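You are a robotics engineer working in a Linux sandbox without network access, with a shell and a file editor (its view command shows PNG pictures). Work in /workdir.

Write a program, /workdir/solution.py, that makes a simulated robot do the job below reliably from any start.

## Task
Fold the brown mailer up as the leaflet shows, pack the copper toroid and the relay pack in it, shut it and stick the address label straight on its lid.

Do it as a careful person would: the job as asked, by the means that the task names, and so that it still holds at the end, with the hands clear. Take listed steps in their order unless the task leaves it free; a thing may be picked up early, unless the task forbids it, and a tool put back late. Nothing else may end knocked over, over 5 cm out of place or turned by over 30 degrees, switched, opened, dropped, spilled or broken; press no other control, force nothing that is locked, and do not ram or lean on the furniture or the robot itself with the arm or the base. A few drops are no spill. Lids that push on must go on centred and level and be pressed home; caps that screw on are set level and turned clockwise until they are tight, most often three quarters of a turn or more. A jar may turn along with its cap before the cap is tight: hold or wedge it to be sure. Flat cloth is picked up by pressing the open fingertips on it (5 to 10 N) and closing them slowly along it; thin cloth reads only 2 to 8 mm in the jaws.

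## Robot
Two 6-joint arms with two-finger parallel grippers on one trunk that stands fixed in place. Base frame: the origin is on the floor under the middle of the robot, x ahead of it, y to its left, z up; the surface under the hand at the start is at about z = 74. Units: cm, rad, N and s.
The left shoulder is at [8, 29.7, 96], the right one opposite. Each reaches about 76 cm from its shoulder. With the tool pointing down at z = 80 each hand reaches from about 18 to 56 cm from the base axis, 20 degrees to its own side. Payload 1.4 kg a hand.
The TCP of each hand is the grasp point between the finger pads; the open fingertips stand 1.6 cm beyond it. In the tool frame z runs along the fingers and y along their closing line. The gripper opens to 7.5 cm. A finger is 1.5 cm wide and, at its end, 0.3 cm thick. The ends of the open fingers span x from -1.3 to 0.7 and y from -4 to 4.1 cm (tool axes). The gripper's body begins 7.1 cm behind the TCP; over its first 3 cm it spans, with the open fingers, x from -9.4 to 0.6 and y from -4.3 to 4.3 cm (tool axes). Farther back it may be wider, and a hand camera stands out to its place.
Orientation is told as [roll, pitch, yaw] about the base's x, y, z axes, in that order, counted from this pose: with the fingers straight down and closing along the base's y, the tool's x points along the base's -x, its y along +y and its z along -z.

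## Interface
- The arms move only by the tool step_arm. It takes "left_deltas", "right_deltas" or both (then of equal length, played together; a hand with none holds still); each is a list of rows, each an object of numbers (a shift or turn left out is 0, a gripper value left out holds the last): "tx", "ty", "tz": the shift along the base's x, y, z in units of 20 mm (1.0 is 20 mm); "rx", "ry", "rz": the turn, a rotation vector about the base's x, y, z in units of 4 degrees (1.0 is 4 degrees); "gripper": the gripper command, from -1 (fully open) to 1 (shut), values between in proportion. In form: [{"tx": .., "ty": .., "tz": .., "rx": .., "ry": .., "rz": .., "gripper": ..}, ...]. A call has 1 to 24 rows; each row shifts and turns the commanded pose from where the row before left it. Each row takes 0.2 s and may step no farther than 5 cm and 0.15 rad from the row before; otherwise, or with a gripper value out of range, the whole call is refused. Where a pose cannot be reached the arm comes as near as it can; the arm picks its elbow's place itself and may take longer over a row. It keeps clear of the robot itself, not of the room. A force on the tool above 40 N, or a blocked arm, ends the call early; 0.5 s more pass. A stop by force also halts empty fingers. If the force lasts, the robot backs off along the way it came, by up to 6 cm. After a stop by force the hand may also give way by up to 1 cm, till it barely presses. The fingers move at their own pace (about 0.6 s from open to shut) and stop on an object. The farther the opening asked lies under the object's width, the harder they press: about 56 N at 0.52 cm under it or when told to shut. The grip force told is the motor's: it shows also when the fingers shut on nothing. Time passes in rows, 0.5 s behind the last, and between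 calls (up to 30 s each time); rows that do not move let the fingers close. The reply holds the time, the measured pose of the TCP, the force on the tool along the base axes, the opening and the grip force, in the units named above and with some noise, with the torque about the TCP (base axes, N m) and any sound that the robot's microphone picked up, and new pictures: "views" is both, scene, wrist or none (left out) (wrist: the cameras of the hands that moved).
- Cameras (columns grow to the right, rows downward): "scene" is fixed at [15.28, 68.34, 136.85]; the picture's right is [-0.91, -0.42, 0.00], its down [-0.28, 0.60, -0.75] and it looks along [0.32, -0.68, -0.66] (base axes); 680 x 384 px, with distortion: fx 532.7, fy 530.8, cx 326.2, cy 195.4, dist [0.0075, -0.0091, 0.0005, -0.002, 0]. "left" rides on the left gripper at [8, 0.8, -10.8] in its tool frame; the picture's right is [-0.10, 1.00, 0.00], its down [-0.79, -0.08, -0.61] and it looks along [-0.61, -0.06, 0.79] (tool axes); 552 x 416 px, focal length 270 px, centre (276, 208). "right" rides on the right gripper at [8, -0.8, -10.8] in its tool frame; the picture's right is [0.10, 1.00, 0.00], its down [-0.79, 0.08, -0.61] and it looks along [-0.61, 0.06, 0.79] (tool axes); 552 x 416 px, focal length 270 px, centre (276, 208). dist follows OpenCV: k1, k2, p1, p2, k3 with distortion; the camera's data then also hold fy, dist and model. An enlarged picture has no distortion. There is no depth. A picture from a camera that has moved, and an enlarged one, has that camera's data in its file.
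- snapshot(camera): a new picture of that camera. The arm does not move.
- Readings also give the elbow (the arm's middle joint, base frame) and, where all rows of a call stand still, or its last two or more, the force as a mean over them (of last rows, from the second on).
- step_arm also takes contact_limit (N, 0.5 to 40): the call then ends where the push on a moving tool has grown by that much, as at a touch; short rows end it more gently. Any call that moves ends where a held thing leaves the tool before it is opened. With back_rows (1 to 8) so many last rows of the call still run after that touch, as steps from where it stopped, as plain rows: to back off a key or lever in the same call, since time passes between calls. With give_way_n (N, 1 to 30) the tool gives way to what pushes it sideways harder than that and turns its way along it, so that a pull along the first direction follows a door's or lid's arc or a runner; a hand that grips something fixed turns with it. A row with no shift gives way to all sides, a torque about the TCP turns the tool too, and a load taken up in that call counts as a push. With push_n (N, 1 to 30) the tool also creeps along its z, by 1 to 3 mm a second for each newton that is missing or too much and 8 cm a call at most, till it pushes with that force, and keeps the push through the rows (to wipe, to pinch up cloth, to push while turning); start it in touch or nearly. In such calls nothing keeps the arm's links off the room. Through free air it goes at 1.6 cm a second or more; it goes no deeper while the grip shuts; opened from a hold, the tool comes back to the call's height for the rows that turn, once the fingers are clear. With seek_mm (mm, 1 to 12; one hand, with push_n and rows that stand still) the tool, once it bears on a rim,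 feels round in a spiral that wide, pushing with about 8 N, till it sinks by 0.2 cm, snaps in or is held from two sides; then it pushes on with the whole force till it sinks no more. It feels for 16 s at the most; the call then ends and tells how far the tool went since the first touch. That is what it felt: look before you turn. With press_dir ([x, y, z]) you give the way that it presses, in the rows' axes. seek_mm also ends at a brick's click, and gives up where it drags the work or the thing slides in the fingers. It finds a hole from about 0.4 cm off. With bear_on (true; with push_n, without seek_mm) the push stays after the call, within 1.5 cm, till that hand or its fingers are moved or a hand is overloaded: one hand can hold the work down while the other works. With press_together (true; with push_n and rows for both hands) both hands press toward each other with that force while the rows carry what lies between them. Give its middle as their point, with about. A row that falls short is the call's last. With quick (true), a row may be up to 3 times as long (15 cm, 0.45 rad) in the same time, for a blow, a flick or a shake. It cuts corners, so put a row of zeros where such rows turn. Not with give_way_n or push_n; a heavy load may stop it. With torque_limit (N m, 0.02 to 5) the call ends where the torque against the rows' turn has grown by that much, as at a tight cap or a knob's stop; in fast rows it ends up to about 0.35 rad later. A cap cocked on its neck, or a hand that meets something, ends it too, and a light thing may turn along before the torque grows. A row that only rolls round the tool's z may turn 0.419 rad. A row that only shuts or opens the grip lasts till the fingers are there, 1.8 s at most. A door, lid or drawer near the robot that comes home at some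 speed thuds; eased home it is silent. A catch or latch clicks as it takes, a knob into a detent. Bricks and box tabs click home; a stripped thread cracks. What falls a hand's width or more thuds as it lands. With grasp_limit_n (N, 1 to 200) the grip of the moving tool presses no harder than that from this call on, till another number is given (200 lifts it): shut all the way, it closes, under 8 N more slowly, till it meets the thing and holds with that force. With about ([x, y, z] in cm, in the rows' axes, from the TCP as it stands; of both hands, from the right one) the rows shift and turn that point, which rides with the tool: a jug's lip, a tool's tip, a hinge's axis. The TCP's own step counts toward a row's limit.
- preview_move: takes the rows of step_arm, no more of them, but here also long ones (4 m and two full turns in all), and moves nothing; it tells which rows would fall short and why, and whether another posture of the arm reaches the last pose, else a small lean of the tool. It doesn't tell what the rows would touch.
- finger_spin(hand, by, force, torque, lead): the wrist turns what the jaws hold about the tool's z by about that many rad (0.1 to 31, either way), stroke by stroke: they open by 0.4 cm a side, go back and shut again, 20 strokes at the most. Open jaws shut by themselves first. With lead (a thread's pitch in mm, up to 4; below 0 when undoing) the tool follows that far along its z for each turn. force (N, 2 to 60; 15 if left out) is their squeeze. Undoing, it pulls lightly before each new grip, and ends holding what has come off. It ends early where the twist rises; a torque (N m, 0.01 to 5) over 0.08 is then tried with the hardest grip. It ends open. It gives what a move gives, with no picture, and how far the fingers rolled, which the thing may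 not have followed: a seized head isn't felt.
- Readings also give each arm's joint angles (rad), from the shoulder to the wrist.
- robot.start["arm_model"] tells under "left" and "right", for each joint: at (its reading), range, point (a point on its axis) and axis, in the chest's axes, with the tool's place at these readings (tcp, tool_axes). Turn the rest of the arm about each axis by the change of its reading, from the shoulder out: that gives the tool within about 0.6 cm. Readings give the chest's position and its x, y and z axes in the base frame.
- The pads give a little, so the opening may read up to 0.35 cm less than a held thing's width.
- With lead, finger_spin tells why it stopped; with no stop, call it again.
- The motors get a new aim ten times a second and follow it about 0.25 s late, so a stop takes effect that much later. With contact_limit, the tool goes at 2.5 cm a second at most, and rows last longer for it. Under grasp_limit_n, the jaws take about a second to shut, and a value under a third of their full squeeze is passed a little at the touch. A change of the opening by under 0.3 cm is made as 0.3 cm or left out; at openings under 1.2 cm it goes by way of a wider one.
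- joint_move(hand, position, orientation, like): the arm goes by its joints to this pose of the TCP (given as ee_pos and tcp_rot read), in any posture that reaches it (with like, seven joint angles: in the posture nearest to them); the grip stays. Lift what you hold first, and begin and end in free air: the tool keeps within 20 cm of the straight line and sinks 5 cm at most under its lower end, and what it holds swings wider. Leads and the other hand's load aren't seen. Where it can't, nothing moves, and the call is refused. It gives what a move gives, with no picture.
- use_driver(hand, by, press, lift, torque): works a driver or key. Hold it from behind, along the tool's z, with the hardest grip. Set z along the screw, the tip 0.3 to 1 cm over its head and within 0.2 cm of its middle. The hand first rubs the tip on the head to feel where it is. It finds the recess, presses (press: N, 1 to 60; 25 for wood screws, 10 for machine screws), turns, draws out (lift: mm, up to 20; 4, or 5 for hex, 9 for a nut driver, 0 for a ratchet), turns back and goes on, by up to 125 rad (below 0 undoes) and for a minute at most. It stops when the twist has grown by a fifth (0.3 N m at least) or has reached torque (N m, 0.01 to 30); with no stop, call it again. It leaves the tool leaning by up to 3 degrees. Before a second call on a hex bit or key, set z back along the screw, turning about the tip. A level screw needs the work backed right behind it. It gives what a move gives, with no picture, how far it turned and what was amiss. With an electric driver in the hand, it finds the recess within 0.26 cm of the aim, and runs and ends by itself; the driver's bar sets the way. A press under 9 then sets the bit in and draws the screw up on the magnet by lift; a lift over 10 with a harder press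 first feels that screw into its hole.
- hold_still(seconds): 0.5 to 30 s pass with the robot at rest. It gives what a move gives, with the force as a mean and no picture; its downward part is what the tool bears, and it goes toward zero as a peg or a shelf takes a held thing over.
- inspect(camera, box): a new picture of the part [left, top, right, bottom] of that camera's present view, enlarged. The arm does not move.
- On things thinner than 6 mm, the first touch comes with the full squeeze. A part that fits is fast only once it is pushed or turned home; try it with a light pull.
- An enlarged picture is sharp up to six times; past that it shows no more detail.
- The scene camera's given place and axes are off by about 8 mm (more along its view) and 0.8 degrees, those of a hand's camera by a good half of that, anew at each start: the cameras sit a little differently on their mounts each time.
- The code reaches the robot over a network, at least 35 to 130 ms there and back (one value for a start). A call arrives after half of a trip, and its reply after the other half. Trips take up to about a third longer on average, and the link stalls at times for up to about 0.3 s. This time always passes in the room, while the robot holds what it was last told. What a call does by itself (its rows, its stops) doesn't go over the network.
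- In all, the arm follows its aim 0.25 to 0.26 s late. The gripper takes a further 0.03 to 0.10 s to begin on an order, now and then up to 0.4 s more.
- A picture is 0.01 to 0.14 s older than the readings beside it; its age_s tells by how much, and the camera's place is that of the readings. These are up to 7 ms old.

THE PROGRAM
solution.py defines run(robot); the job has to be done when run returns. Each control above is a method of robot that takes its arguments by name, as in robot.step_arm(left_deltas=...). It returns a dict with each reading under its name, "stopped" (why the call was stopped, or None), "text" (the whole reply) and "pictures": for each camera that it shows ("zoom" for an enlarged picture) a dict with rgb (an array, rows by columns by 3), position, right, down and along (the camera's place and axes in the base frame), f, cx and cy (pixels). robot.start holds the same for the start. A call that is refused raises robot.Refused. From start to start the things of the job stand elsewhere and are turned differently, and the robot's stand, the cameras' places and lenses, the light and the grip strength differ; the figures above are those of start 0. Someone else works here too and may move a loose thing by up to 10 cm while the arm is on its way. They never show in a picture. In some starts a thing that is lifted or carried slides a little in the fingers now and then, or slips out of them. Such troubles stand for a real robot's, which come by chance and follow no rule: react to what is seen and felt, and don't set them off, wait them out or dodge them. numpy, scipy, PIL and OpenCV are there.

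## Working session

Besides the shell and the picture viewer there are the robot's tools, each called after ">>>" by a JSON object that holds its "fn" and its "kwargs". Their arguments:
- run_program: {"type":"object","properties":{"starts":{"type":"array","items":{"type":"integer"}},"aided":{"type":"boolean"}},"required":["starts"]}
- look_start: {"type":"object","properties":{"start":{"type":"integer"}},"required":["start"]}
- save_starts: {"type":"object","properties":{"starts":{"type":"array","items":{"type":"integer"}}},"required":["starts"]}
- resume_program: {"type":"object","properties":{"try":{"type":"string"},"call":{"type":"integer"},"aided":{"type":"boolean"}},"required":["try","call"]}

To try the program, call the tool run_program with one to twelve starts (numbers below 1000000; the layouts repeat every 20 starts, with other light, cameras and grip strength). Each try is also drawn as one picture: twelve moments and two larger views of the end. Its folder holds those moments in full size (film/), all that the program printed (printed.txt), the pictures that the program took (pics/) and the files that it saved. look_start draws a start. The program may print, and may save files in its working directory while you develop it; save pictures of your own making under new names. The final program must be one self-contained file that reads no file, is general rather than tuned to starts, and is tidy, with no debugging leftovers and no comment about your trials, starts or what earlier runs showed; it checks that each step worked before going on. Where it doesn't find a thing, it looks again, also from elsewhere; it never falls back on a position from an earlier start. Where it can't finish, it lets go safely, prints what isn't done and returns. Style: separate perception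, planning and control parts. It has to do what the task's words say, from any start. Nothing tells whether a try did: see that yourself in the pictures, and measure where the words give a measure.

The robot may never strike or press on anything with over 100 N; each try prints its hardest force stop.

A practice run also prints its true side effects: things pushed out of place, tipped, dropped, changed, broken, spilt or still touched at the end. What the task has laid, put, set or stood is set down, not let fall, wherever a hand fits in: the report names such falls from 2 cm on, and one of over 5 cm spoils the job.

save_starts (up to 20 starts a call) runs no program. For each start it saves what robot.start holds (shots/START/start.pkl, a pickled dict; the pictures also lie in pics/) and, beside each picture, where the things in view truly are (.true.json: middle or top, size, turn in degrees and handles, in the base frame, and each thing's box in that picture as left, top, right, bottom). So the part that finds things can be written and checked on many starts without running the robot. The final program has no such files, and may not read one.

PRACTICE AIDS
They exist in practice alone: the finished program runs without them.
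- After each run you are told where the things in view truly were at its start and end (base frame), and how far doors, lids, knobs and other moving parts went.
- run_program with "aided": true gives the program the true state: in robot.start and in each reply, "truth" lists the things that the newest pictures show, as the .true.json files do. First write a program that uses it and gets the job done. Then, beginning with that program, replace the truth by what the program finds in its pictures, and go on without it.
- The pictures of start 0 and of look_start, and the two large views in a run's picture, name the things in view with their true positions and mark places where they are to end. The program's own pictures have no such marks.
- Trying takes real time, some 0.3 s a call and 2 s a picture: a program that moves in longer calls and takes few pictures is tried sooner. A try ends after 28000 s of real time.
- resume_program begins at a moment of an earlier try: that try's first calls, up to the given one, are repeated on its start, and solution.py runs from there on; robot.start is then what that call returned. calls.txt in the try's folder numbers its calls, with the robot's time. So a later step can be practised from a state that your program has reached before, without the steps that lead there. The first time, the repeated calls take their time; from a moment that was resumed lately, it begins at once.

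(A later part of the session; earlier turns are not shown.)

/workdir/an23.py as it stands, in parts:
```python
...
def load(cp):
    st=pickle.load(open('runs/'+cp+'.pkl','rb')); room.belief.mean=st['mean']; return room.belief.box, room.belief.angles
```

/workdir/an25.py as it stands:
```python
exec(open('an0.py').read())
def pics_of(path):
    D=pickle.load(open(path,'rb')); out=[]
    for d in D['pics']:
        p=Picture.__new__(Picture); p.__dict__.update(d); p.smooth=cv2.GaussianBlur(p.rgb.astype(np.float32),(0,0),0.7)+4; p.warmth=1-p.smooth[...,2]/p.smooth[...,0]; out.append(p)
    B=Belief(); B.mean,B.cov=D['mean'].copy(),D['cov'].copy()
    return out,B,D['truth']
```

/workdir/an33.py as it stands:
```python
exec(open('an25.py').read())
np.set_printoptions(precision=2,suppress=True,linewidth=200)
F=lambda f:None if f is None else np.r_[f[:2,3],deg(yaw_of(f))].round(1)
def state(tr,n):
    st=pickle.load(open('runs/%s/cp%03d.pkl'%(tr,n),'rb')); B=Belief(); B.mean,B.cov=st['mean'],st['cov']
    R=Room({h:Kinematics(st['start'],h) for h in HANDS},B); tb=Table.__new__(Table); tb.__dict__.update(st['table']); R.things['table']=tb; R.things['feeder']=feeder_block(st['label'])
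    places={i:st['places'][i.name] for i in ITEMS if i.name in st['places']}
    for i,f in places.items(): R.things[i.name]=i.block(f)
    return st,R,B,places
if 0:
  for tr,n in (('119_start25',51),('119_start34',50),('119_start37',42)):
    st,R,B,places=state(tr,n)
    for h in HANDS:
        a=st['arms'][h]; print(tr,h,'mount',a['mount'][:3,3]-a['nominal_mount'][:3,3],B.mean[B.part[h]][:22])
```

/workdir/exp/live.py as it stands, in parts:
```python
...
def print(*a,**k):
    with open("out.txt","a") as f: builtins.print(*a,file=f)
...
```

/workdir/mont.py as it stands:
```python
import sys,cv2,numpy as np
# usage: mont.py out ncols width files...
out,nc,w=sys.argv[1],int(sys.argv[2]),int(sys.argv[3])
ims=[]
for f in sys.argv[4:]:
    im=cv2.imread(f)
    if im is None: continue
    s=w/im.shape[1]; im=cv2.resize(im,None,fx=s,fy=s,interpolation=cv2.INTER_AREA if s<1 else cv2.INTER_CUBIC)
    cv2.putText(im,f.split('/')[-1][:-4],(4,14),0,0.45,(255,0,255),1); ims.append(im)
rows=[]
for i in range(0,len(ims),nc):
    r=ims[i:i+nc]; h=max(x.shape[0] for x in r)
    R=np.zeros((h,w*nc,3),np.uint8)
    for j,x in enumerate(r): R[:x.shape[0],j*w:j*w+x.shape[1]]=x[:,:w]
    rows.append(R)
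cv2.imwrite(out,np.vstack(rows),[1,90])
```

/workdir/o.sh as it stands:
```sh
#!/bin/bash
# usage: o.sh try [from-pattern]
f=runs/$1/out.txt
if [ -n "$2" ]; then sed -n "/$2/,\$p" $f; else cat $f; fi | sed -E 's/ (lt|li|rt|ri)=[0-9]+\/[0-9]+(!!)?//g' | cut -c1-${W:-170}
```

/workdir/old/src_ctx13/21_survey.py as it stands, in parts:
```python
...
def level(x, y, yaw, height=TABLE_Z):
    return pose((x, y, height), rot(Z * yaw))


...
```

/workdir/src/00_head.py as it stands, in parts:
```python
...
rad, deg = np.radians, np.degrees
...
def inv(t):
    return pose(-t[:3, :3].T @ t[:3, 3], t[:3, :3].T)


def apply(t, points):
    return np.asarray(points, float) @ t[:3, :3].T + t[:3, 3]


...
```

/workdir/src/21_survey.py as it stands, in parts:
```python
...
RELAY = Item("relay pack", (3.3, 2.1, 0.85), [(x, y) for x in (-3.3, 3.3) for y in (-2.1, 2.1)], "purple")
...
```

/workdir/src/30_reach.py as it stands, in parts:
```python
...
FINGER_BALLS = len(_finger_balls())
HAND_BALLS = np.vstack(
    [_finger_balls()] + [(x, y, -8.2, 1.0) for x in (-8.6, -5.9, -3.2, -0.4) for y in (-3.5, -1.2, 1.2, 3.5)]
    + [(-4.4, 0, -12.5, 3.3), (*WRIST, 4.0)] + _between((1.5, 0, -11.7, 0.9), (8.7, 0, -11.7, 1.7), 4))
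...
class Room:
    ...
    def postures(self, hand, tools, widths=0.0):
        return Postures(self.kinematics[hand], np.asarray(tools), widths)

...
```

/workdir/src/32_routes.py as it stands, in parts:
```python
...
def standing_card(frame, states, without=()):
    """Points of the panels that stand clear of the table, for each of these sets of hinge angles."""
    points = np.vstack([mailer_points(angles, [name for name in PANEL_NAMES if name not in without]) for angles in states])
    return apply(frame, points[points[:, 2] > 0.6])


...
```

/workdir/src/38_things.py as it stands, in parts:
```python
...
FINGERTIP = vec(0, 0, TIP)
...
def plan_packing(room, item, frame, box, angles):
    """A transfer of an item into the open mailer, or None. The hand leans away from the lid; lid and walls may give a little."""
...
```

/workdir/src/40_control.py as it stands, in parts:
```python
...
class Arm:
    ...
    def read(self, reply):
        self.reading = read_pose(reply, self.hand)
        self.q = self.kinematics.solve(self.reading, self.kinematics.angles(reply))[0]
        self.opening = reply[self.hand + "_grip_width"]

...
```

```bash
cd /workdir; cat src/55_things.py; W=190 ./o.sh 128_start43 "TASK relay" | head -44; W=190 ./o.sh 128_start53 "TASK label" | head -30
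```

```text
# ---------------------------------------------------------------- control: the items and the label


class Handling:
    """Moves the items, and brings the label from its feeder to the lid."""

    ITEM_GRIP = 20  # N

    def __init__(self, bench):
        self.bench, self.rig, self.watcher = bench, bench.rig, bench.watcher
        self.belief, self.room, self.arms = bench.belief, bench.room, bench.arms

    def reach_item(self, item, planner):
        """Brings a hand over an item, wherever it is by then; returns the plan for its transfer."""
        for _ in range(4):
            planned = self.watcher.places[item]
            plan = planner(planned)
            if plan is None:
                raise Trouble(f"no room to move the {item.name}")
            self.rig.travel({plan.hand: OPEN}, **{plan.hand: plan.approach, OTHER[plan.hand]: rest_pose(OTHER[plan.hand])})
            self.rig.settle(plan.hand, within=0.25, tries=2)
            if not self.watcher.sight_item(item, plan.hand):
                self.watcher.search_item(item)
                continue
            frame = min((self.watcher.places[item] @ level(0, 0, turn, 0) for turn in (0, math.pi)), key=lambda f: gap(f, planned)[1])
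            if gap(frame, planned)[0] < 1.5 and gap(frame, planned)[1] < rad(12):
                plan.aim(frame)
                if self.room.body_leeway(plan.hand, self.room.commanded(plan.hand, [Step(plan.taking, OPEN)])).min() > 0.4:
                    return plan
        raise Trouble(f"the {item.name} did not stay where it was seen")

    def holds(self, plan):
        return self.arms[plan.hand].opening > min(plan.width, 4.2) - 1.2

    def transfer(self, item, planner, into_box):
        """Picks an item up and sets it down as a planner tells."""
        plan = self.reach_item(item, planner)
        hand, box = plan.hand, self.belief.box
        self.rig.go(speed=1.6, **{hand: plan.taking @ pose(-2.8 * Z)})
        self.rig.settle(hand, within=0.25, tries=2)
        self.rig.go(speed=0.8, **{hand: raised(plan.taking, 0.1)})
        if (self.arms[hand].tool - plan.taking)[2, 3] > 1.1:
            raise Trouble(f"a finger came down on the {item.name}")
        self.rig.settle(hand, within=0.15, tries=3)
        self.rig.grip(hand, 0, self.ITEM_GRIP)
        plan.taken(self.arms[hand].tool)
        self.bench.note("taken", hand)
        try:
            if abs(self.arms[hand].opening - plan.width) > 0.8:
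                raise Trouble(f"the fingers missed the {item.name}")
            self.carry(plan, [raised(plan.taking, 1)] + plan.way)
            if into_box:
                self.watcher.look(hand)
                plan.target = self.belief.box @ inv(box) @ plan.target
            self.carry(plan, [plan.above(plan.height)] * 2)
            self.rig.settle(hand, within=0.15, tries=2)
            self.carry(plan, [plan.above(z) for z in np.r_[np.arange(plan.height - 1.2, 1.5, -1.2), 1.2, 0.9]])
            self.rig.settle(hand, within=0.2, tries=2)
            self.carry(plan, [plan.above(z) for z in (0.5, 0.2, -0.1)])
        except Trouble:
            self.put_down(plan)
            self.watcher.search_item(item)
            raise
        self.bench.note("set down", hand)
        self.let_item_go(plan, plan.above(0))
        self.watcher.note_item(item, plan.result)

    def carry(self, plan, tools):
        self.rig.play({plan.hand: [Step(tool) for tool in tools]})
        if not self.holds(plan):
            raise Trouble(f"the {plan.item.name} slipped from the fingers")

    def put_down(self, plan):
        """Ends a transfer early: lowers what the hand still holds until it rests, and lets go."""
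        tool = self.arms[plan.hand].goal
        if self.holds(plan):
            lowest = raised(tool, plan.taking[2, 3] - tool[2, 3])
            with contextlib.suppress(Trouble):
                self.rig.play({plan.hand: self.rig.line(tool, lowest, 1)}, contact_limit=12)
        self.let_item_go(plan, self.arms[plan.hand].goal)

    def let_item_go(self, plan, tool):
        self.rig.grip(plan.hand, min(plan.width + plan.PLAY, OPEN))
        self.rig.play({plan.hand: [Step(tool @ pose(-Z * back)) for back in np.r_[0.4, np.arange(1, plan.height + 2, 1.5)]]})

    def peel(self, plan):
        """Takes the label off its feeder."""
        hand, arm = plan.hand, self.arms[plan.hand]
        self.rig.travel({hand: plan.OPENING}, **{hand: self.watcher.label @ plan.viewing})
        self.rig.settle(hand, within=0.15, tries=2)
        self.belief.hand_moved(hand)
        label = self.watcher.sight_label(hand, self.watcher.label, ranging=True)
        if label is None or gap(label, self.watcher.label)[0] > 2:
            raise Trouble("the label is not where it was")
        self.bench.note("label", hand, label=np.r_[label[:3, 3], deg(yaw_of(label))])
        self.rig.go(speed=1.2, **{hand: label @ plan.approach})
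        self.rig.settle(hand)
        self.rig.go(speed=0.6, **{hand: label @ plan.grip})
        self.rig.settle(hand, within=0.15, tries=3)
        self.bench.play(label, **{hand: [Step(plan.grip, 0)] * 5})
        self.bench.note("pinched", hand)
        for way in (1, -1, 1):
            self.bench.play(label, **{hand: [Step(tool) for tool in plan.loosening(way)]})
            lag = np.linalg.norm(apply(arm.goal, FINGERTIP) - apply(arm.tool, FINGERTIP))
            self.bench.note("loosened", hand, lag=lag)
            if lag < 0.45:
                break
        self.bench.play(label, **{hand: [Step(tool) for tool in plan.lifting]})
        self.bench.note("lifted", hand)

    def hover(self, plan):
        """Holds the label over the lid; returns the frame in which the grip has to be for it to lie right, or None if
        the other hand's camera shows no label there."""
        hand, holder = plan.hand, OTHER[plan.hand]
        self.rig.travel({hand: 0}, **{hand: self.belief.box @ LABEL_PLACE @ raised(plan.grip, 6), holder: self.watcher.over_lid(holder)})
        self.watcher.look(holder)
        place = self.belief.box @ LABEL_PLACE
        self.rig.go(speed=1.2, **{hand: place @ raised(plan.grip, plan.HOVER)})
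        held = self.arms[hand].tool @ inv(plan.grip)
        held = level(*held[:2, 3], yaw_of(held), held[2, 3])
        seen = self.watcher.sight_label(holder, held, ranging=True, least=0.4)
        if seen is None:
            return None
        shift = inv(held) @ seen
        self.bench.note("hovering", hand, off=np.r_[shift[:3, 3], deg(yaw_of(shift))])
        return place @ inv(level(*shift[:2, 3], yaw_of(shift), 0))

    def lay(self, plan, frame):
        """Lays the label that a hand holds on the lid, and draws that hand out while the other presses it on."""
        hand, holder = plan.hand, OTHER[plan.hand]
        self.rig.go(speed=0.5, **{hand: frame @ raised(plan.grip, plan.HOVER - 0.7)})
        self.rig.settle(hand)
        self.rig.go(speed=0.3, rest=1, **{hand: frame @ plan.laying})
        self.bench.note("laid", hand)
        self.rig.travel({holder: 0}, **{holder: self.belief.box @ plan.hold.approach})
        self.rig.settle(holder, within=0.15, tries=2)
        self.bench.play(self.belief.box, **{holder: plan.hold.taking()})
        self.bench.holding[holder] = (self.belief.box, plan.hold)
        self.bench.play(frame, **{hand: [Step(plan.laying, 0.5)] + [Step(plan.leaving[0], 1.0)] * 3 + [Step(tool, 1.0) for tool in plan.leaving]})
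        self.bench.note("left", hand)
        self.bench.release(holder)
        self.belief.nudged(0.4, 2)

    def smooth(self, label):
        """Presses the label on at its corners and sides."""
        box = self.belief.box
        for hand, side in SIDES.items():
            spots = [apply(inv(box) @ label, vec(side * u, v, 0))[:2] for u, v in ((0.9, -1.9), (3.2, -1.9), (3.2, 1.8), (0.9, 0.6))]
            for index, (_, hold) in enumerate(filter(None, [lid_press(self.room, box, spot, 9, [hand]) for spot in spots])):
                self.rig.travel({hand: 0}, **{hand: box @ hold.approach, **({} if index else {OTHER[hand]: rest_pose(OTHER[hand])})})
                self.bench.play(box, **{hand: hold.taking() + hold.leaving()})
TASK relay pack call 453 t 798 real 922 cpu 85
  item relay pack True [  60.5   21.2 -177.8] [60.4, 19.8, 74.8] -178.0
  item relay pack False [  60.5   21.2 -177.8] [60.4, 19.8, 74.8] -178.0
  item relay pack True [60.2 21.2  1.5] [60.4, 19.8, 74.8] -178.0
     taken[479] l tip [-22.2  21.2   0.6] w 4.14 f [-3.5, -0.2, 2.5]  
  look[482] box [ 38.1  -0.  -92.7] err [  4.2   9.6 -37.7] lid=2/-1
   [483] stopped in row 4 (left hand): the force on the tool changed by as much as was asked; the commanded pose now li
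relay pack: the mailer is not where it was
     trouble: front=89 back=90 ['pack', 'transfer', '<lambda>', '_', 'look']
  obs[504] box [ 35.3 -10.7 -52.5] err [0.5 0.8 1.5] front=89/88
TASK relay pack call 504 t 864 real 980 cpu 91
  move [ 35.3 -10.7 -52.5] -> [ 37.5 -18.  -92. ]
  look[507] box [ 35.3 -10.7 -52.5] err [0.5 0.8 1.5]
  obs[517] box [ 37.2 -17.9 -93. ] err [0.7 0.9 1. ]
  item relay pack True [34.2  7.8 77.2] [34.1, 7.3, 74.8] 79.0
  item relay pack True [34.3  7.8 78.4] [34.1, 7.3, 74.8] 79.0
     taken[532] l tip [-25.3  -4.3   0.6] w 4.14 f [-3.1, 2.6, 2.1]  
  look[534] box [ 37.2 -17.9 -93. ] err [0.7 0.9 1. ]
     set down[541] l tip [-2.2  0.9  1.4] w 4.14 f [-5.3, 6.4, 2.5]  
relay pack: a place is out of reach
     trouble: front=89 back=89 ['pack', '<lambda>', '_', 'contents', 'visit', 'travel']
  obs[548] box [ 36.6 -17.1 -93.4] err [0.7 0.8 0.6]
TASK relay pack call 548 t 925 real 1030 cpu 95
  move [ 36.6 -17.1 -93.4] -> [ 37.5   3.  -92. ]
  look[562] box [ 36.6 -17.1 -93.5] err [0.7 0.8 0.5]
  obs[572] box [ 37.2   2.4 -93.9] err [0.3 0.9 1.1]
  move [ 37.2   2.4 -93.9] -> [ 37.5   3.  -92. ]
  look[576] box [ 37.2   2.4 -93.9] err [0.3 0.9 1.1]
  obs[586] box [ 37.1   2.8 -92.2] err [0.3 0.9 0.8]
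  item relay pack False [ 38.2 -14.4  87. ] [37.9, 4.5, 75.1] 88.0
relay pack: no room to move the relay pack
     trouble:  ['pack', 'transfer', 'reach_item']
  obs[605] box [ 37.1   2.8 -92.3] err [0.3 0.9 0.7]
TASK relay pack call 605 t 999 real 1103 cpu 101
  move [ 37.1   2.8 -92.3] -> [ 37.5 -12.  -92. ]
  look[609] box [ 37.1   2.8 -92.3] err [0.3 0.9 0.7]
  obs[619] box [ 37.5 -12.  -91.8] err [0.7 1.  1.2] front=90/90
  item relay pack False [38.8  5.3 89.5] [38.0, -10.3, 75.1] 88.0
relay pack: no room to move the relay pack
     trouble: back=89 front=90 ['pack', 'transfer', 'reach_item']
  obs[638] box [ 37.5 -12.  -91.8] err [0.7 1.  1.2]
TASK relay pack call 638 t 1041 real 1143 cpu 105
Not done: relay pack: it did not work out in several tries
     trouble:  ['work']
TASK label call 583 t 1092 real 1204 cpu 90
  label right [ 43.75 -32.61  81.6  -77.19] [43.1, -32.5, 81.6] -77.0 0
  label right [ 43.57 -32.85  81.85 -77.19] [43.1, -32.5, 81.6] -77.0 0
     label[589] r tip [37.2 -0.2 13.6] w 2.60 f [1.0, 3.1, 2.9] label [ 43.6 -32.8  81.9 -77.2] 
   [599] stopped in row 3 (right hand): the force on the tool passed its limit at 40 N (the readings are from after the
label: a hand was stopped
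     trouble: lg=90 rg=88 ['stick_label', 'peel', 'play', 'play', 'send']
  obs[604] box [ 37.2   3.4 -89. ] err [ 0.8 -0.1  0. ] lid=91/95 lg=90/89 rg=88/90
TASK label call 604 t 1119 real 1223 cpu 92
  label right None [28.6, -15.6, 85.6] -130.0 90
label: a place is out of reach
     trouble: lg=90 lid=91 rg=88 ['stick_label', 'find_label_again', 'visit', 'travel']
  obs[620] box [ 37.2   3.4 -89. ] err [ 0.8 -0.1  0. ] lid=91/95 lg=90/89 rg=88/90
TASK label call 620 t 1135 real 1238 cpu 95
label: a place is out of reach
     trouble: lg=90 rg=88 lid=91 ['stick_label', 'find_label_again', 'visit', 'travel']
  obs[625] box [ 37.2   3.4 -89. ] err [ 0.8 -0.1  0. ] lid=91/95 lg=90/89 rg=88/90
TASK label call 625 t 1137 real 1242 cpu 96
label: a place is out of reach
     trouble: lg=90 rg=88 lid=91 ['stick_label', 'find_label_again', 'visit', 'travel']
  obs[630] box [ 37.2   3.4 -89. ] err [ 0.8 -0.1  0. ] lid=91/95 lg=90/89 rg=88/90
TASK label call 630 t 1140 real 1247 cpu 97
Not done: label: it did not work out in several tries
     trouble: lg=90 rg=88 lid=91 ['work']
```

```bash
cd /workdir; ls runs/128_start43/k4[4-9]* runs/128_start43/s4[5-9]*; python3 - <<'E'
import pickle,glob
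for f in sorted(glob.glob('runs/128_start43/k4[4-9]*.pkl')):
    d=pickle.load(open(f,'rb')); t=d['truth']; m=t.get('brown mailer'); print(f[-16:],m and (m['centre'],m['yaw']))
E
sed -n '/^45[3-9] /p;/^4[6-8][0-9] /p' runs/128_start43/log.txt | cut -c1-150; sed -n '/^58[5-9] /p;/^59[0-9] /p;/^60[0-3] /p' runs/128_start53/log.txt | cut -d'|' -f2 | cut -c1-100 | paste - <(sed -n '/^58[5-9] /p;/^59[0-9] /p;/^60[0-3] /p' runs/128_start53/log.txt | cut -d'[' -f1)
```

```text
runs/128_start43/k453_obs.pkl
runs/128_start43/k455_item.pkl
runs/128_start43/k459_item.pkl
runs/128_start43/k471_item.pkl
runs/128_start43/k482_look.pkl
runs/128_start43/s453_obs_left.jpg
runs/128_start43/s453_obs_right.jpg
runs/128_start43/s453_obs_scene.jpg
runs/128_start43/s455_item_left.jpg
runs/128_start43/s459_item_left.jpg
runs/128_start43/s471_item_left.jpg
runs/128_start43/s482_look_left.jpg
runs/128_start43/s496_trouble.jpg
t43/k453_obs.pkl ([37.8, -0.9, 74.1], -94.0)
43/k455_item.pkl ([37.8, -0.9, 74.1], -94.0)
43/k459_item.pkl ([37.8, -0.9, 74.1], -94.0)
43/k471_item.pkl ([37.8, -0.9, 74.1], -94.0)
43/k482_look.pkl ([33.9, -9.6, 74.1], -55.0)
454 803.8 l12r12 [57.65, 18.59, 82.98] w7.50 f[-7.6, 2.8, 0.9] | [35.2, -30.96, 93.65] w0.00 f[-6.1, 0.9, -2.6]
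456 805.2 l2r2 [56.43, 19.57, 82.98] w7.50 f[8.9, -2.9, -1.6] | [35.28, -31.12, 93.76] w0.00 f[-5.0, 0.6, -4.3]
457 806.3 l2 [55.75, 19.73, 82.25] w7.50 f[2.1, -1.0, 0.2] | [35.28, -31.13, 93.77] w0.00 f[-4.0, 0.9, -4.1]
458 807.3 l2 [55.81, 19.74, 82.48] w7.50 f[-6.3, 0.6, -1.5] | [35.28, -31.13, 93.78] w0.00 f[-4.6, 0.7, -3.7]
460 811.1 l13r13 [24.74, 25.64, 100.85] w0.00 f[2.9, -1.5, 3.3] | [24.2, -28.16, 101.03] w0.00 f[0.1, -1.2, -4.0]
463 815.0 l14r14 [25.09, 25.77, 100.98] w0.00 f[0.0, 2.3, -4.2] | [24.26, -27.97, 100.89] w0.00 f[-1.5, -2.1, -3.2]
466 817.6 l8r8 [38.71, 22.46, 99.65] w0.00 f[-0.3, 1.1, 3.2] | [37.93, -25.17, 98.13] w0.00 f[0.8, -1.2, 1.9]
470 821.1 l10r10 [57.74, 19.31, 83.12] w7.50 f[-9.7, 2.3, 0.2] | [35.26, -30.89, 93.59] w0.00 f[-6.4, 0.5, -1.3]
472 822.8 l4 [59.12, 19.68, 79.1] w7.50 f[-9.8, 1.8, 1.4] | [35.28, -30.87, 93.6] w0.00 f[-6.3, 0.1, -2.2]
473 823.8 l2 [59.26, 19.94, 79.0] w7.50 f[-7.1, 1.3, 2.4] | [35.29, -30.87, 93.61] w0.00 f[-6.0, 1.8, -1.6]
474 824.8 l2 [58.56, 20.08, 78.37] w7.50 f[-8.9, 1.4, 1.8] | [35.3, -30.88, 93.61] w0.00 f[-5.5, 1.1, -2.2]
475 826.5 l5 [60.02, 19.81, 76.2] w7.50 f[-11.4, 0.9, 2.2] | [35.31, -30.88, 93.62] w0.00 f[-6.9, 1.4, -2.3]
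476 827.5 l2 [61.12, 19.57, 77.02] w7.50 f[-12.7, 1.6, 2.2] | [35.32, -30.89, 93.63] w0.00 f[-5.7, 1.4, -3.4]
477 828.5 l2 [60.94, 19.61, 76.91] w7.50 f[-7.1, 0.5, 1.6] | [35.33, -30.89, 93.63] w0.00 f[-5.8, 1.1, -1.7]
478 829.6 l2 [60.58, 19.67, 76.77] w7.50 f[-2.3, -0.3, 2.5] | [35.34, -30.89, 93.64] w0.00 f[-5.1, 0.2, -3.1]
479 832.8 l2 [60.19, 19.78, 76.62] w4.14 f[-3.5, -0.2, 2.5] | [35.36, -30.9, 93.65] w0.00 f[-4.7, 1.5, -2.0]
480 838.3 l24 [36.76, 15.24, 84.51] w4.14 f[1.2, -1.1, -3.5] | [35.39, -30.91, 93.69] w0.00 f[-5.2, 0.7, -1.3]
481 840.7 l9 [36.52, 1.21, 84.98] w4.14 f[-4.7, 5.7, 1.2] | [35.4, -30.92, 93.69] w0.00 f[-5.1, 0.6, -1.8]
483 843.4 l10 [38.28, -0.71, 84.64] w4.14 f[-1.6, 1.7, 0.3] | [35.42, -30.92, 93.7] w0.00 f[-0.5, 0.4, -0.1]
484 844.4 l2 [38.22, -0.64, 84.61] w4.83 f[-1.1, 1.2, 0.1] | [35.42, -30.92, 93.7] w0.00 f[-0.8, -0.3, 1.0]
485 846.6 l8 [35.73, 4.17, 91.46] w4.85 f[0.4, -2.5, -3.4] | [35.42, -30.92, 93.7] w0.00 f[0.2, -0.1, -0.7]
486 850.4 l15r15 [24.66, 26.37, 100.84] w0.00 f[-1.0, -1.4, -3.4] | [24.17, -28.13, 101.12] w0.00 f[0.9, -1.9, -2.5]
489 854.3 l14r14 [24.88, 26.17, 101.02] w0.00 f[1.5, 0.2, -2.0] | [24.06, -28.02, 100.92] w0.00 f[-0.8, -1.0, -3.7]
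 [36.58, -33.89, 88.25] w2.60 f[5.7, 1.1, 0.1]	586 1101.0 r16 
 [36.18, -33.89, 87.82] w2.60 f[0.3, 2.7, 2.3]	587 1102.0 r2 
 [36.02, -33.86, 87.51] w2.60 f[1.0, 3.1, 2.9]	588 1103.1 r2 
 [38.51, -33.74, 84.45] w2.60 f[-5.3, -2.0, 1.2]	590 1105.1 r5 
 [38.3, -33.66, 84.26] w2.60 f[-5.3, -1.6, 0.8]	591 1106.1 r2 
 [38.08, -33.7, 84.04] w2.60 f[-4.5, 0.0, 0.9]	592 1107.1 r2 
 [37.98, -33.94, 83.97] w2.60 f[-3.8, 1.6, -0.5]	593 1108.1 r2 
 [38.07, -33.87, 84.14] w2.60 f[1.0, 1.8, -4.3]	594 1109.1 r2 
 [40.54, -33.36, 82.18] w2.60 f[-4.8, -1.6, 2.9]	595 1111.2 r7 
 [40.46, -33.3, 82.1] w2.60 f[-4.6, -1.5, 1.6]	596 1112.2 r2 
 [40.03, -33.18, 81.69] w2.60 f[-4.5, -1.5, -0.3]	597 1113.2 r2 
 [40.09, -33.32, 81.68] w2.60 f[-2.5, 0.8, -0.2]	598 1114.2 r2 
 [40.38, -33.21, 82.56] w0.00 f[-2.4, 0.2, 2.4]	599 1115.3 r6 
 [28.14, -10.1, 99.11] w0.00 f[-1.5, -1.8, -1.4]	601 1118.6 l12r12 
```

```bash
cd /workdir; ls runs/128_start43/film runs/128_start53/film; cat runs/128_start43/printed.txt | head; python3 mont.py v/a.jpg 3 560 runs/128_start43/s471_item_left.jpg runs/128_start43/s482_look_left.jpg runs/128_start43/s496_trouble.jpg runs/128_start53/s58*label*.jpg runs/128_start53/s60*trouble.jpg; ls runs/128_start53/s58* runs/128_start53/s60*
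```

```text
runs/128_start43/film:
00_0s.png
01_36s.png
02_81s.png
03_119s.png
04_175s.png
05_254s.png
06_413s.png
07_573s.png
08_747s.png
09_857s.png
10_985s.png
11_1045s.png

runs/128_start53/film:
00_0s.png
01_32s.png
02_81s.png
03_123s.png
04_179s.png
05_255s.png
06_392s.png
07_548s.png
08_722s.png
09_847s.png
10_1007s.png
11_1145s.png
runs/128_start53/s583_obs_left.jpg
runs/128_start53/s583_obs_right.jpg
runs/128_start53/s583_obs_scene.jpg
runs/128_start53/s585_label_right.jpg
runs/128_start53/s589_label_right.jpg
runs/128_start53/s600_trouble.jpg
runs/128_start53/s604_obs_left.jpg
runs/128_start53/s604_obs_right.jpg
runs/128_start53/s604_obs_scene.jpg
runs/128_start53/s606_label_right.jpg
```

View /workdir/v/a.jpg

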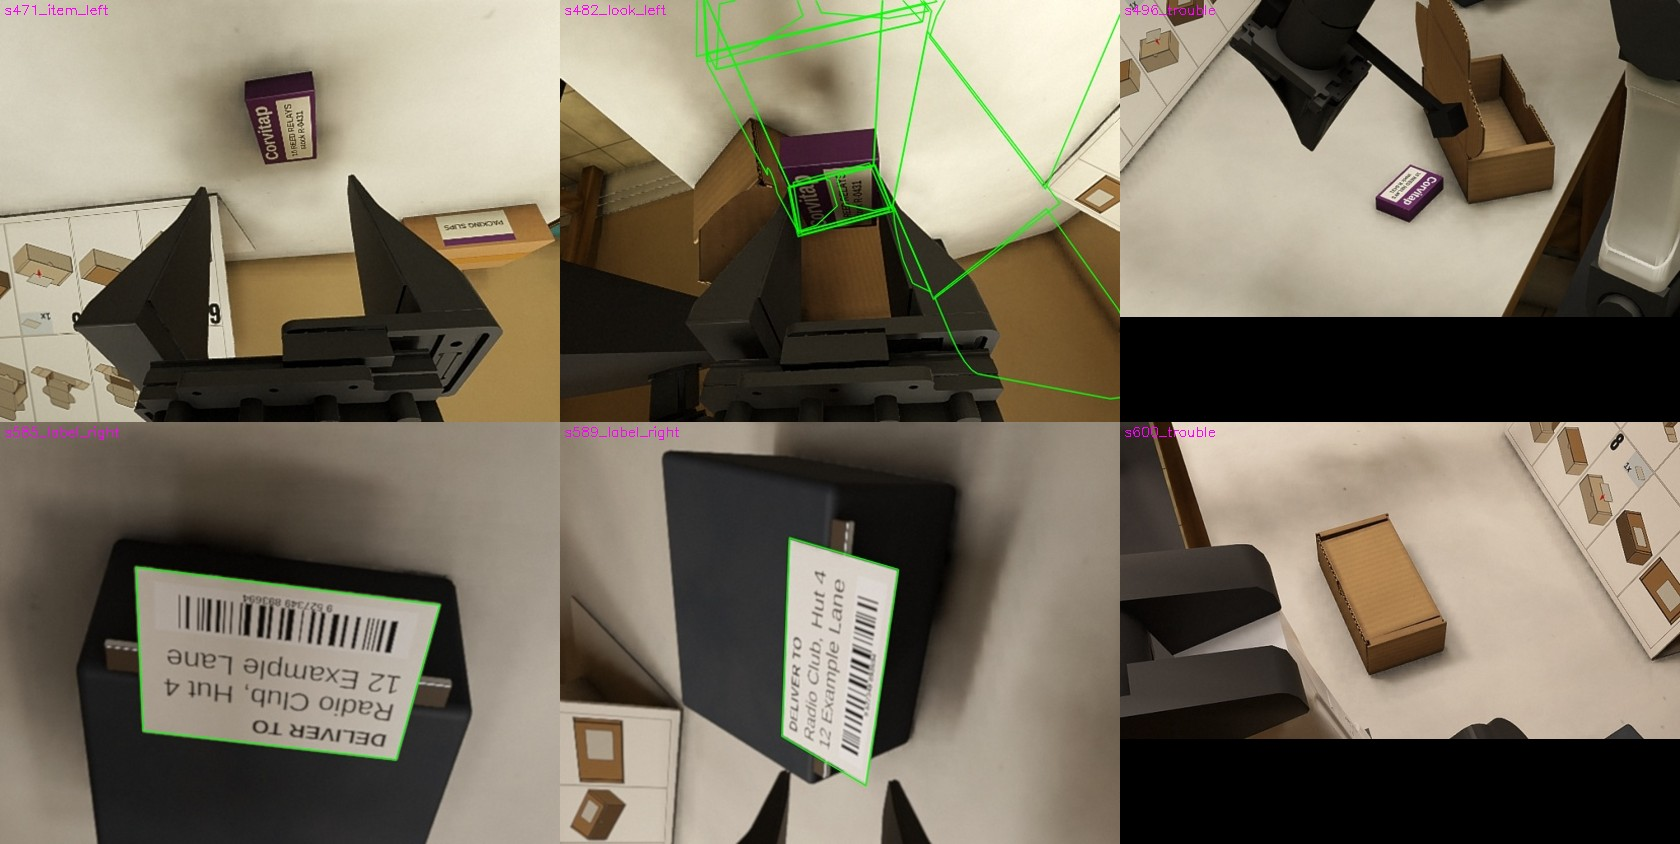

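```bash
cd /workdir; cat > an40.py <<'E'
exec(open('an33.py').read())
st,R,B,places=state('128_start43',453)
p=plan_packing(R,RELAY,level(60.2,21.2,rad(1.5)),B.box,B.angles)
card=standing_card(B.box,[B.angles]); P=R.postures(p.hand,p.way,p.width)
d=cKDTree(card).query(P.centres)[0]-P.radii
for t,dd in zip(p.way,d): print(apply(inv(B.box)@t,FINGERTIP).round(1),dd.min().round(1),dd.argmin(),end=' | ')
print(len(HAND_BALLS),FINGER_BALLS)
E
python3 an40.py; grep -n "class Table" -A48 src/21_survey.py; grep -n "def feeder_block" -A6 src/*.py
```

```text
[-22.2  21.2   3. ] 7.7 69 | [-21.9  20.    3. ] 8.1 69 | [-21.6  18.7   3. ] 8.8 69 | [-21.3  17.4   3.1] 9.3 60 | [-20.9  16.2   3.1] 8.1 60 | [-20.6  14.9   3.1] 7.0 60 | [-20.3  13.6   3.1] 6.1 60 | [-20.   12.4   3.1] 5.4 60 | [-19.6  11.1   3.1] 4.4 56 | [-19.3   9.8   3.1] 3.5 52 | [-19.    8.6   3.1] 2.1 18 | [-18.7   7.3   3.1] 0.7 18 | [-18.3   6.    3.1] -0.3 23 | [-18.    4.8   3.1] 1.0 23 | [-17.7   3.5   3.1] 1.9 47 | [-17.4   2.2   3.2] 1.0 47 | [-17.    0.9   3.2] 1.5 47 | [-16.7  -0.3   3.2] 2.9 47 | [-16.4  -1.6   3.2] 4.5 38 | [-16.4  -1.6   4.9] 4.6 38 | [-16.4  -1.6   6.7] 4.8 34 | [-16.4  -1.6   8.4] 5.1 31 | [-14.7  -1.5   8.4] 4.3 24 | [-13.   -1.4   8.5] 3.7 24 | [-11.3  -1.3   8.5] 3.1 0 | [-9.5 -1.2  8.5] 2.3 1 | [-7.8 -1.   8.6] 2.2 1 | [-6.1 -0.9  8.6] 2.6 1 | [-4.4 -0.8  8.6] 2.7 1 | [-2.7 -0.7  8.7] 2.7 1 | 70 48
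169:class Table:
170-    """The table's near edge, and as an obstacle whatever stands on its far half: all that was not seen to be bare."""
171-
172-    FAR_HALF, STEEPNESS = 48, rad(68)
173-
174-    def __init__(self, pictures, blank):
175-        self.bare = np.zeros(TABLE_GRID.shape[:2], bool)
176-        away = cKDTree(apply(blank, BLANK)).query(TABLE_GRID, distance_upper_bound=5)[0]
177-        for picture in pictures:
178-            colours = picture.colours
179-            shade = cv2.GaussianBlur(np.log(colours.light), (0, 0), 0.8)
180-            busy = cv2.morphologyEx(shade, cv2.MORPH_GRADIENT, disc(2)) > 0.075
181-            plain = cv2.morphologyEx(np.uint8(from_above(picture, colours.pale & ~busy) > 0.99), cv2.MORPH_OPEN, disc(3))
182-            labels = cv2.connectedComponents(plain, connectivity=4)[1]
183-            self.bare |= np.isin(labels, np.setdiff1d(labels[away < 3], 0))
184-        nearest = np.where(self.bare & (away > 1), TABLE_GRID[..., 0], np.inf).min(0)[np.abs(TABLE_GRID[0, :, 1]) < 40]
185-        self.edge = np.percentile(nearest[np.isfinite(nearest)], 40)
186-        self.clear((away < 2) | (TABLE_GRID[..., 0] < self.FAR_HALF) | (np.abs(TABLE_GRID[..., 1]) > 50))
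187-
188-    def clear(self, cells):
189-        """Counts these cells as bare."""
190-        self.bare |= cells
191-        labels = cv2.connectedComponents(np.uint8(self.bare), connectivity=4)[1]
192-        taken = cv2.morphologyEx(np.uint8(labels != labels[0, 0]), cv2.MORPH_OPEN, disc(3))
193-        outside, inside = (cv2.distanceTransform(mask, cv2.DIST_L2, 5) for mask in (1 - taken, taken))
194-        self.away = np.minimum(outside - inside, 200) * CELL
195-
196-    def shows_bare(self, points):
197-        """Whether the bare table would be seen at these points of its plane."""
198-        return (points[..., 0] > self.edge + 1.5) & (np.abs(points[..., 1]) < 48) & (self.distance(points) > 1)
199-
200-    def distance(self, points):
201-        cells = np.clip(np.rint((points[..., :2] - TABLE_GRID[0, 0, :2]) / CELL).astype(int), 0, np.array(self.away.shape) - 1)
202-        return (self.away[cells[..., 0], cells[..., 1]] * math.sin(self.STEEPNESS)
203-                + (points[..., 2] - TABLE_Z) * math.cos(self.STEEPNESS))
src/21_survey.py:102:def feeder_block(label):
src/21_survey.py-103-    return Block(label @ pose((0, 5.7, -3.8)), (6, 5.9, 3.75))
src/21_survey.py-104-
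src/21_survey.py-105-
src/21_survey.py-106-def white_paper(picture, distance):
src/21_survey.py-107-    """How bright the picture is, with fine print wiped out, for paper at this distance."""
src/21_survey.py-108-    return cv2.morphologyEx(picture.smooth[..., 2], cv2.MORPH_CLOSE, disc(max(1, 0.3 * picture.f / distance)))
```

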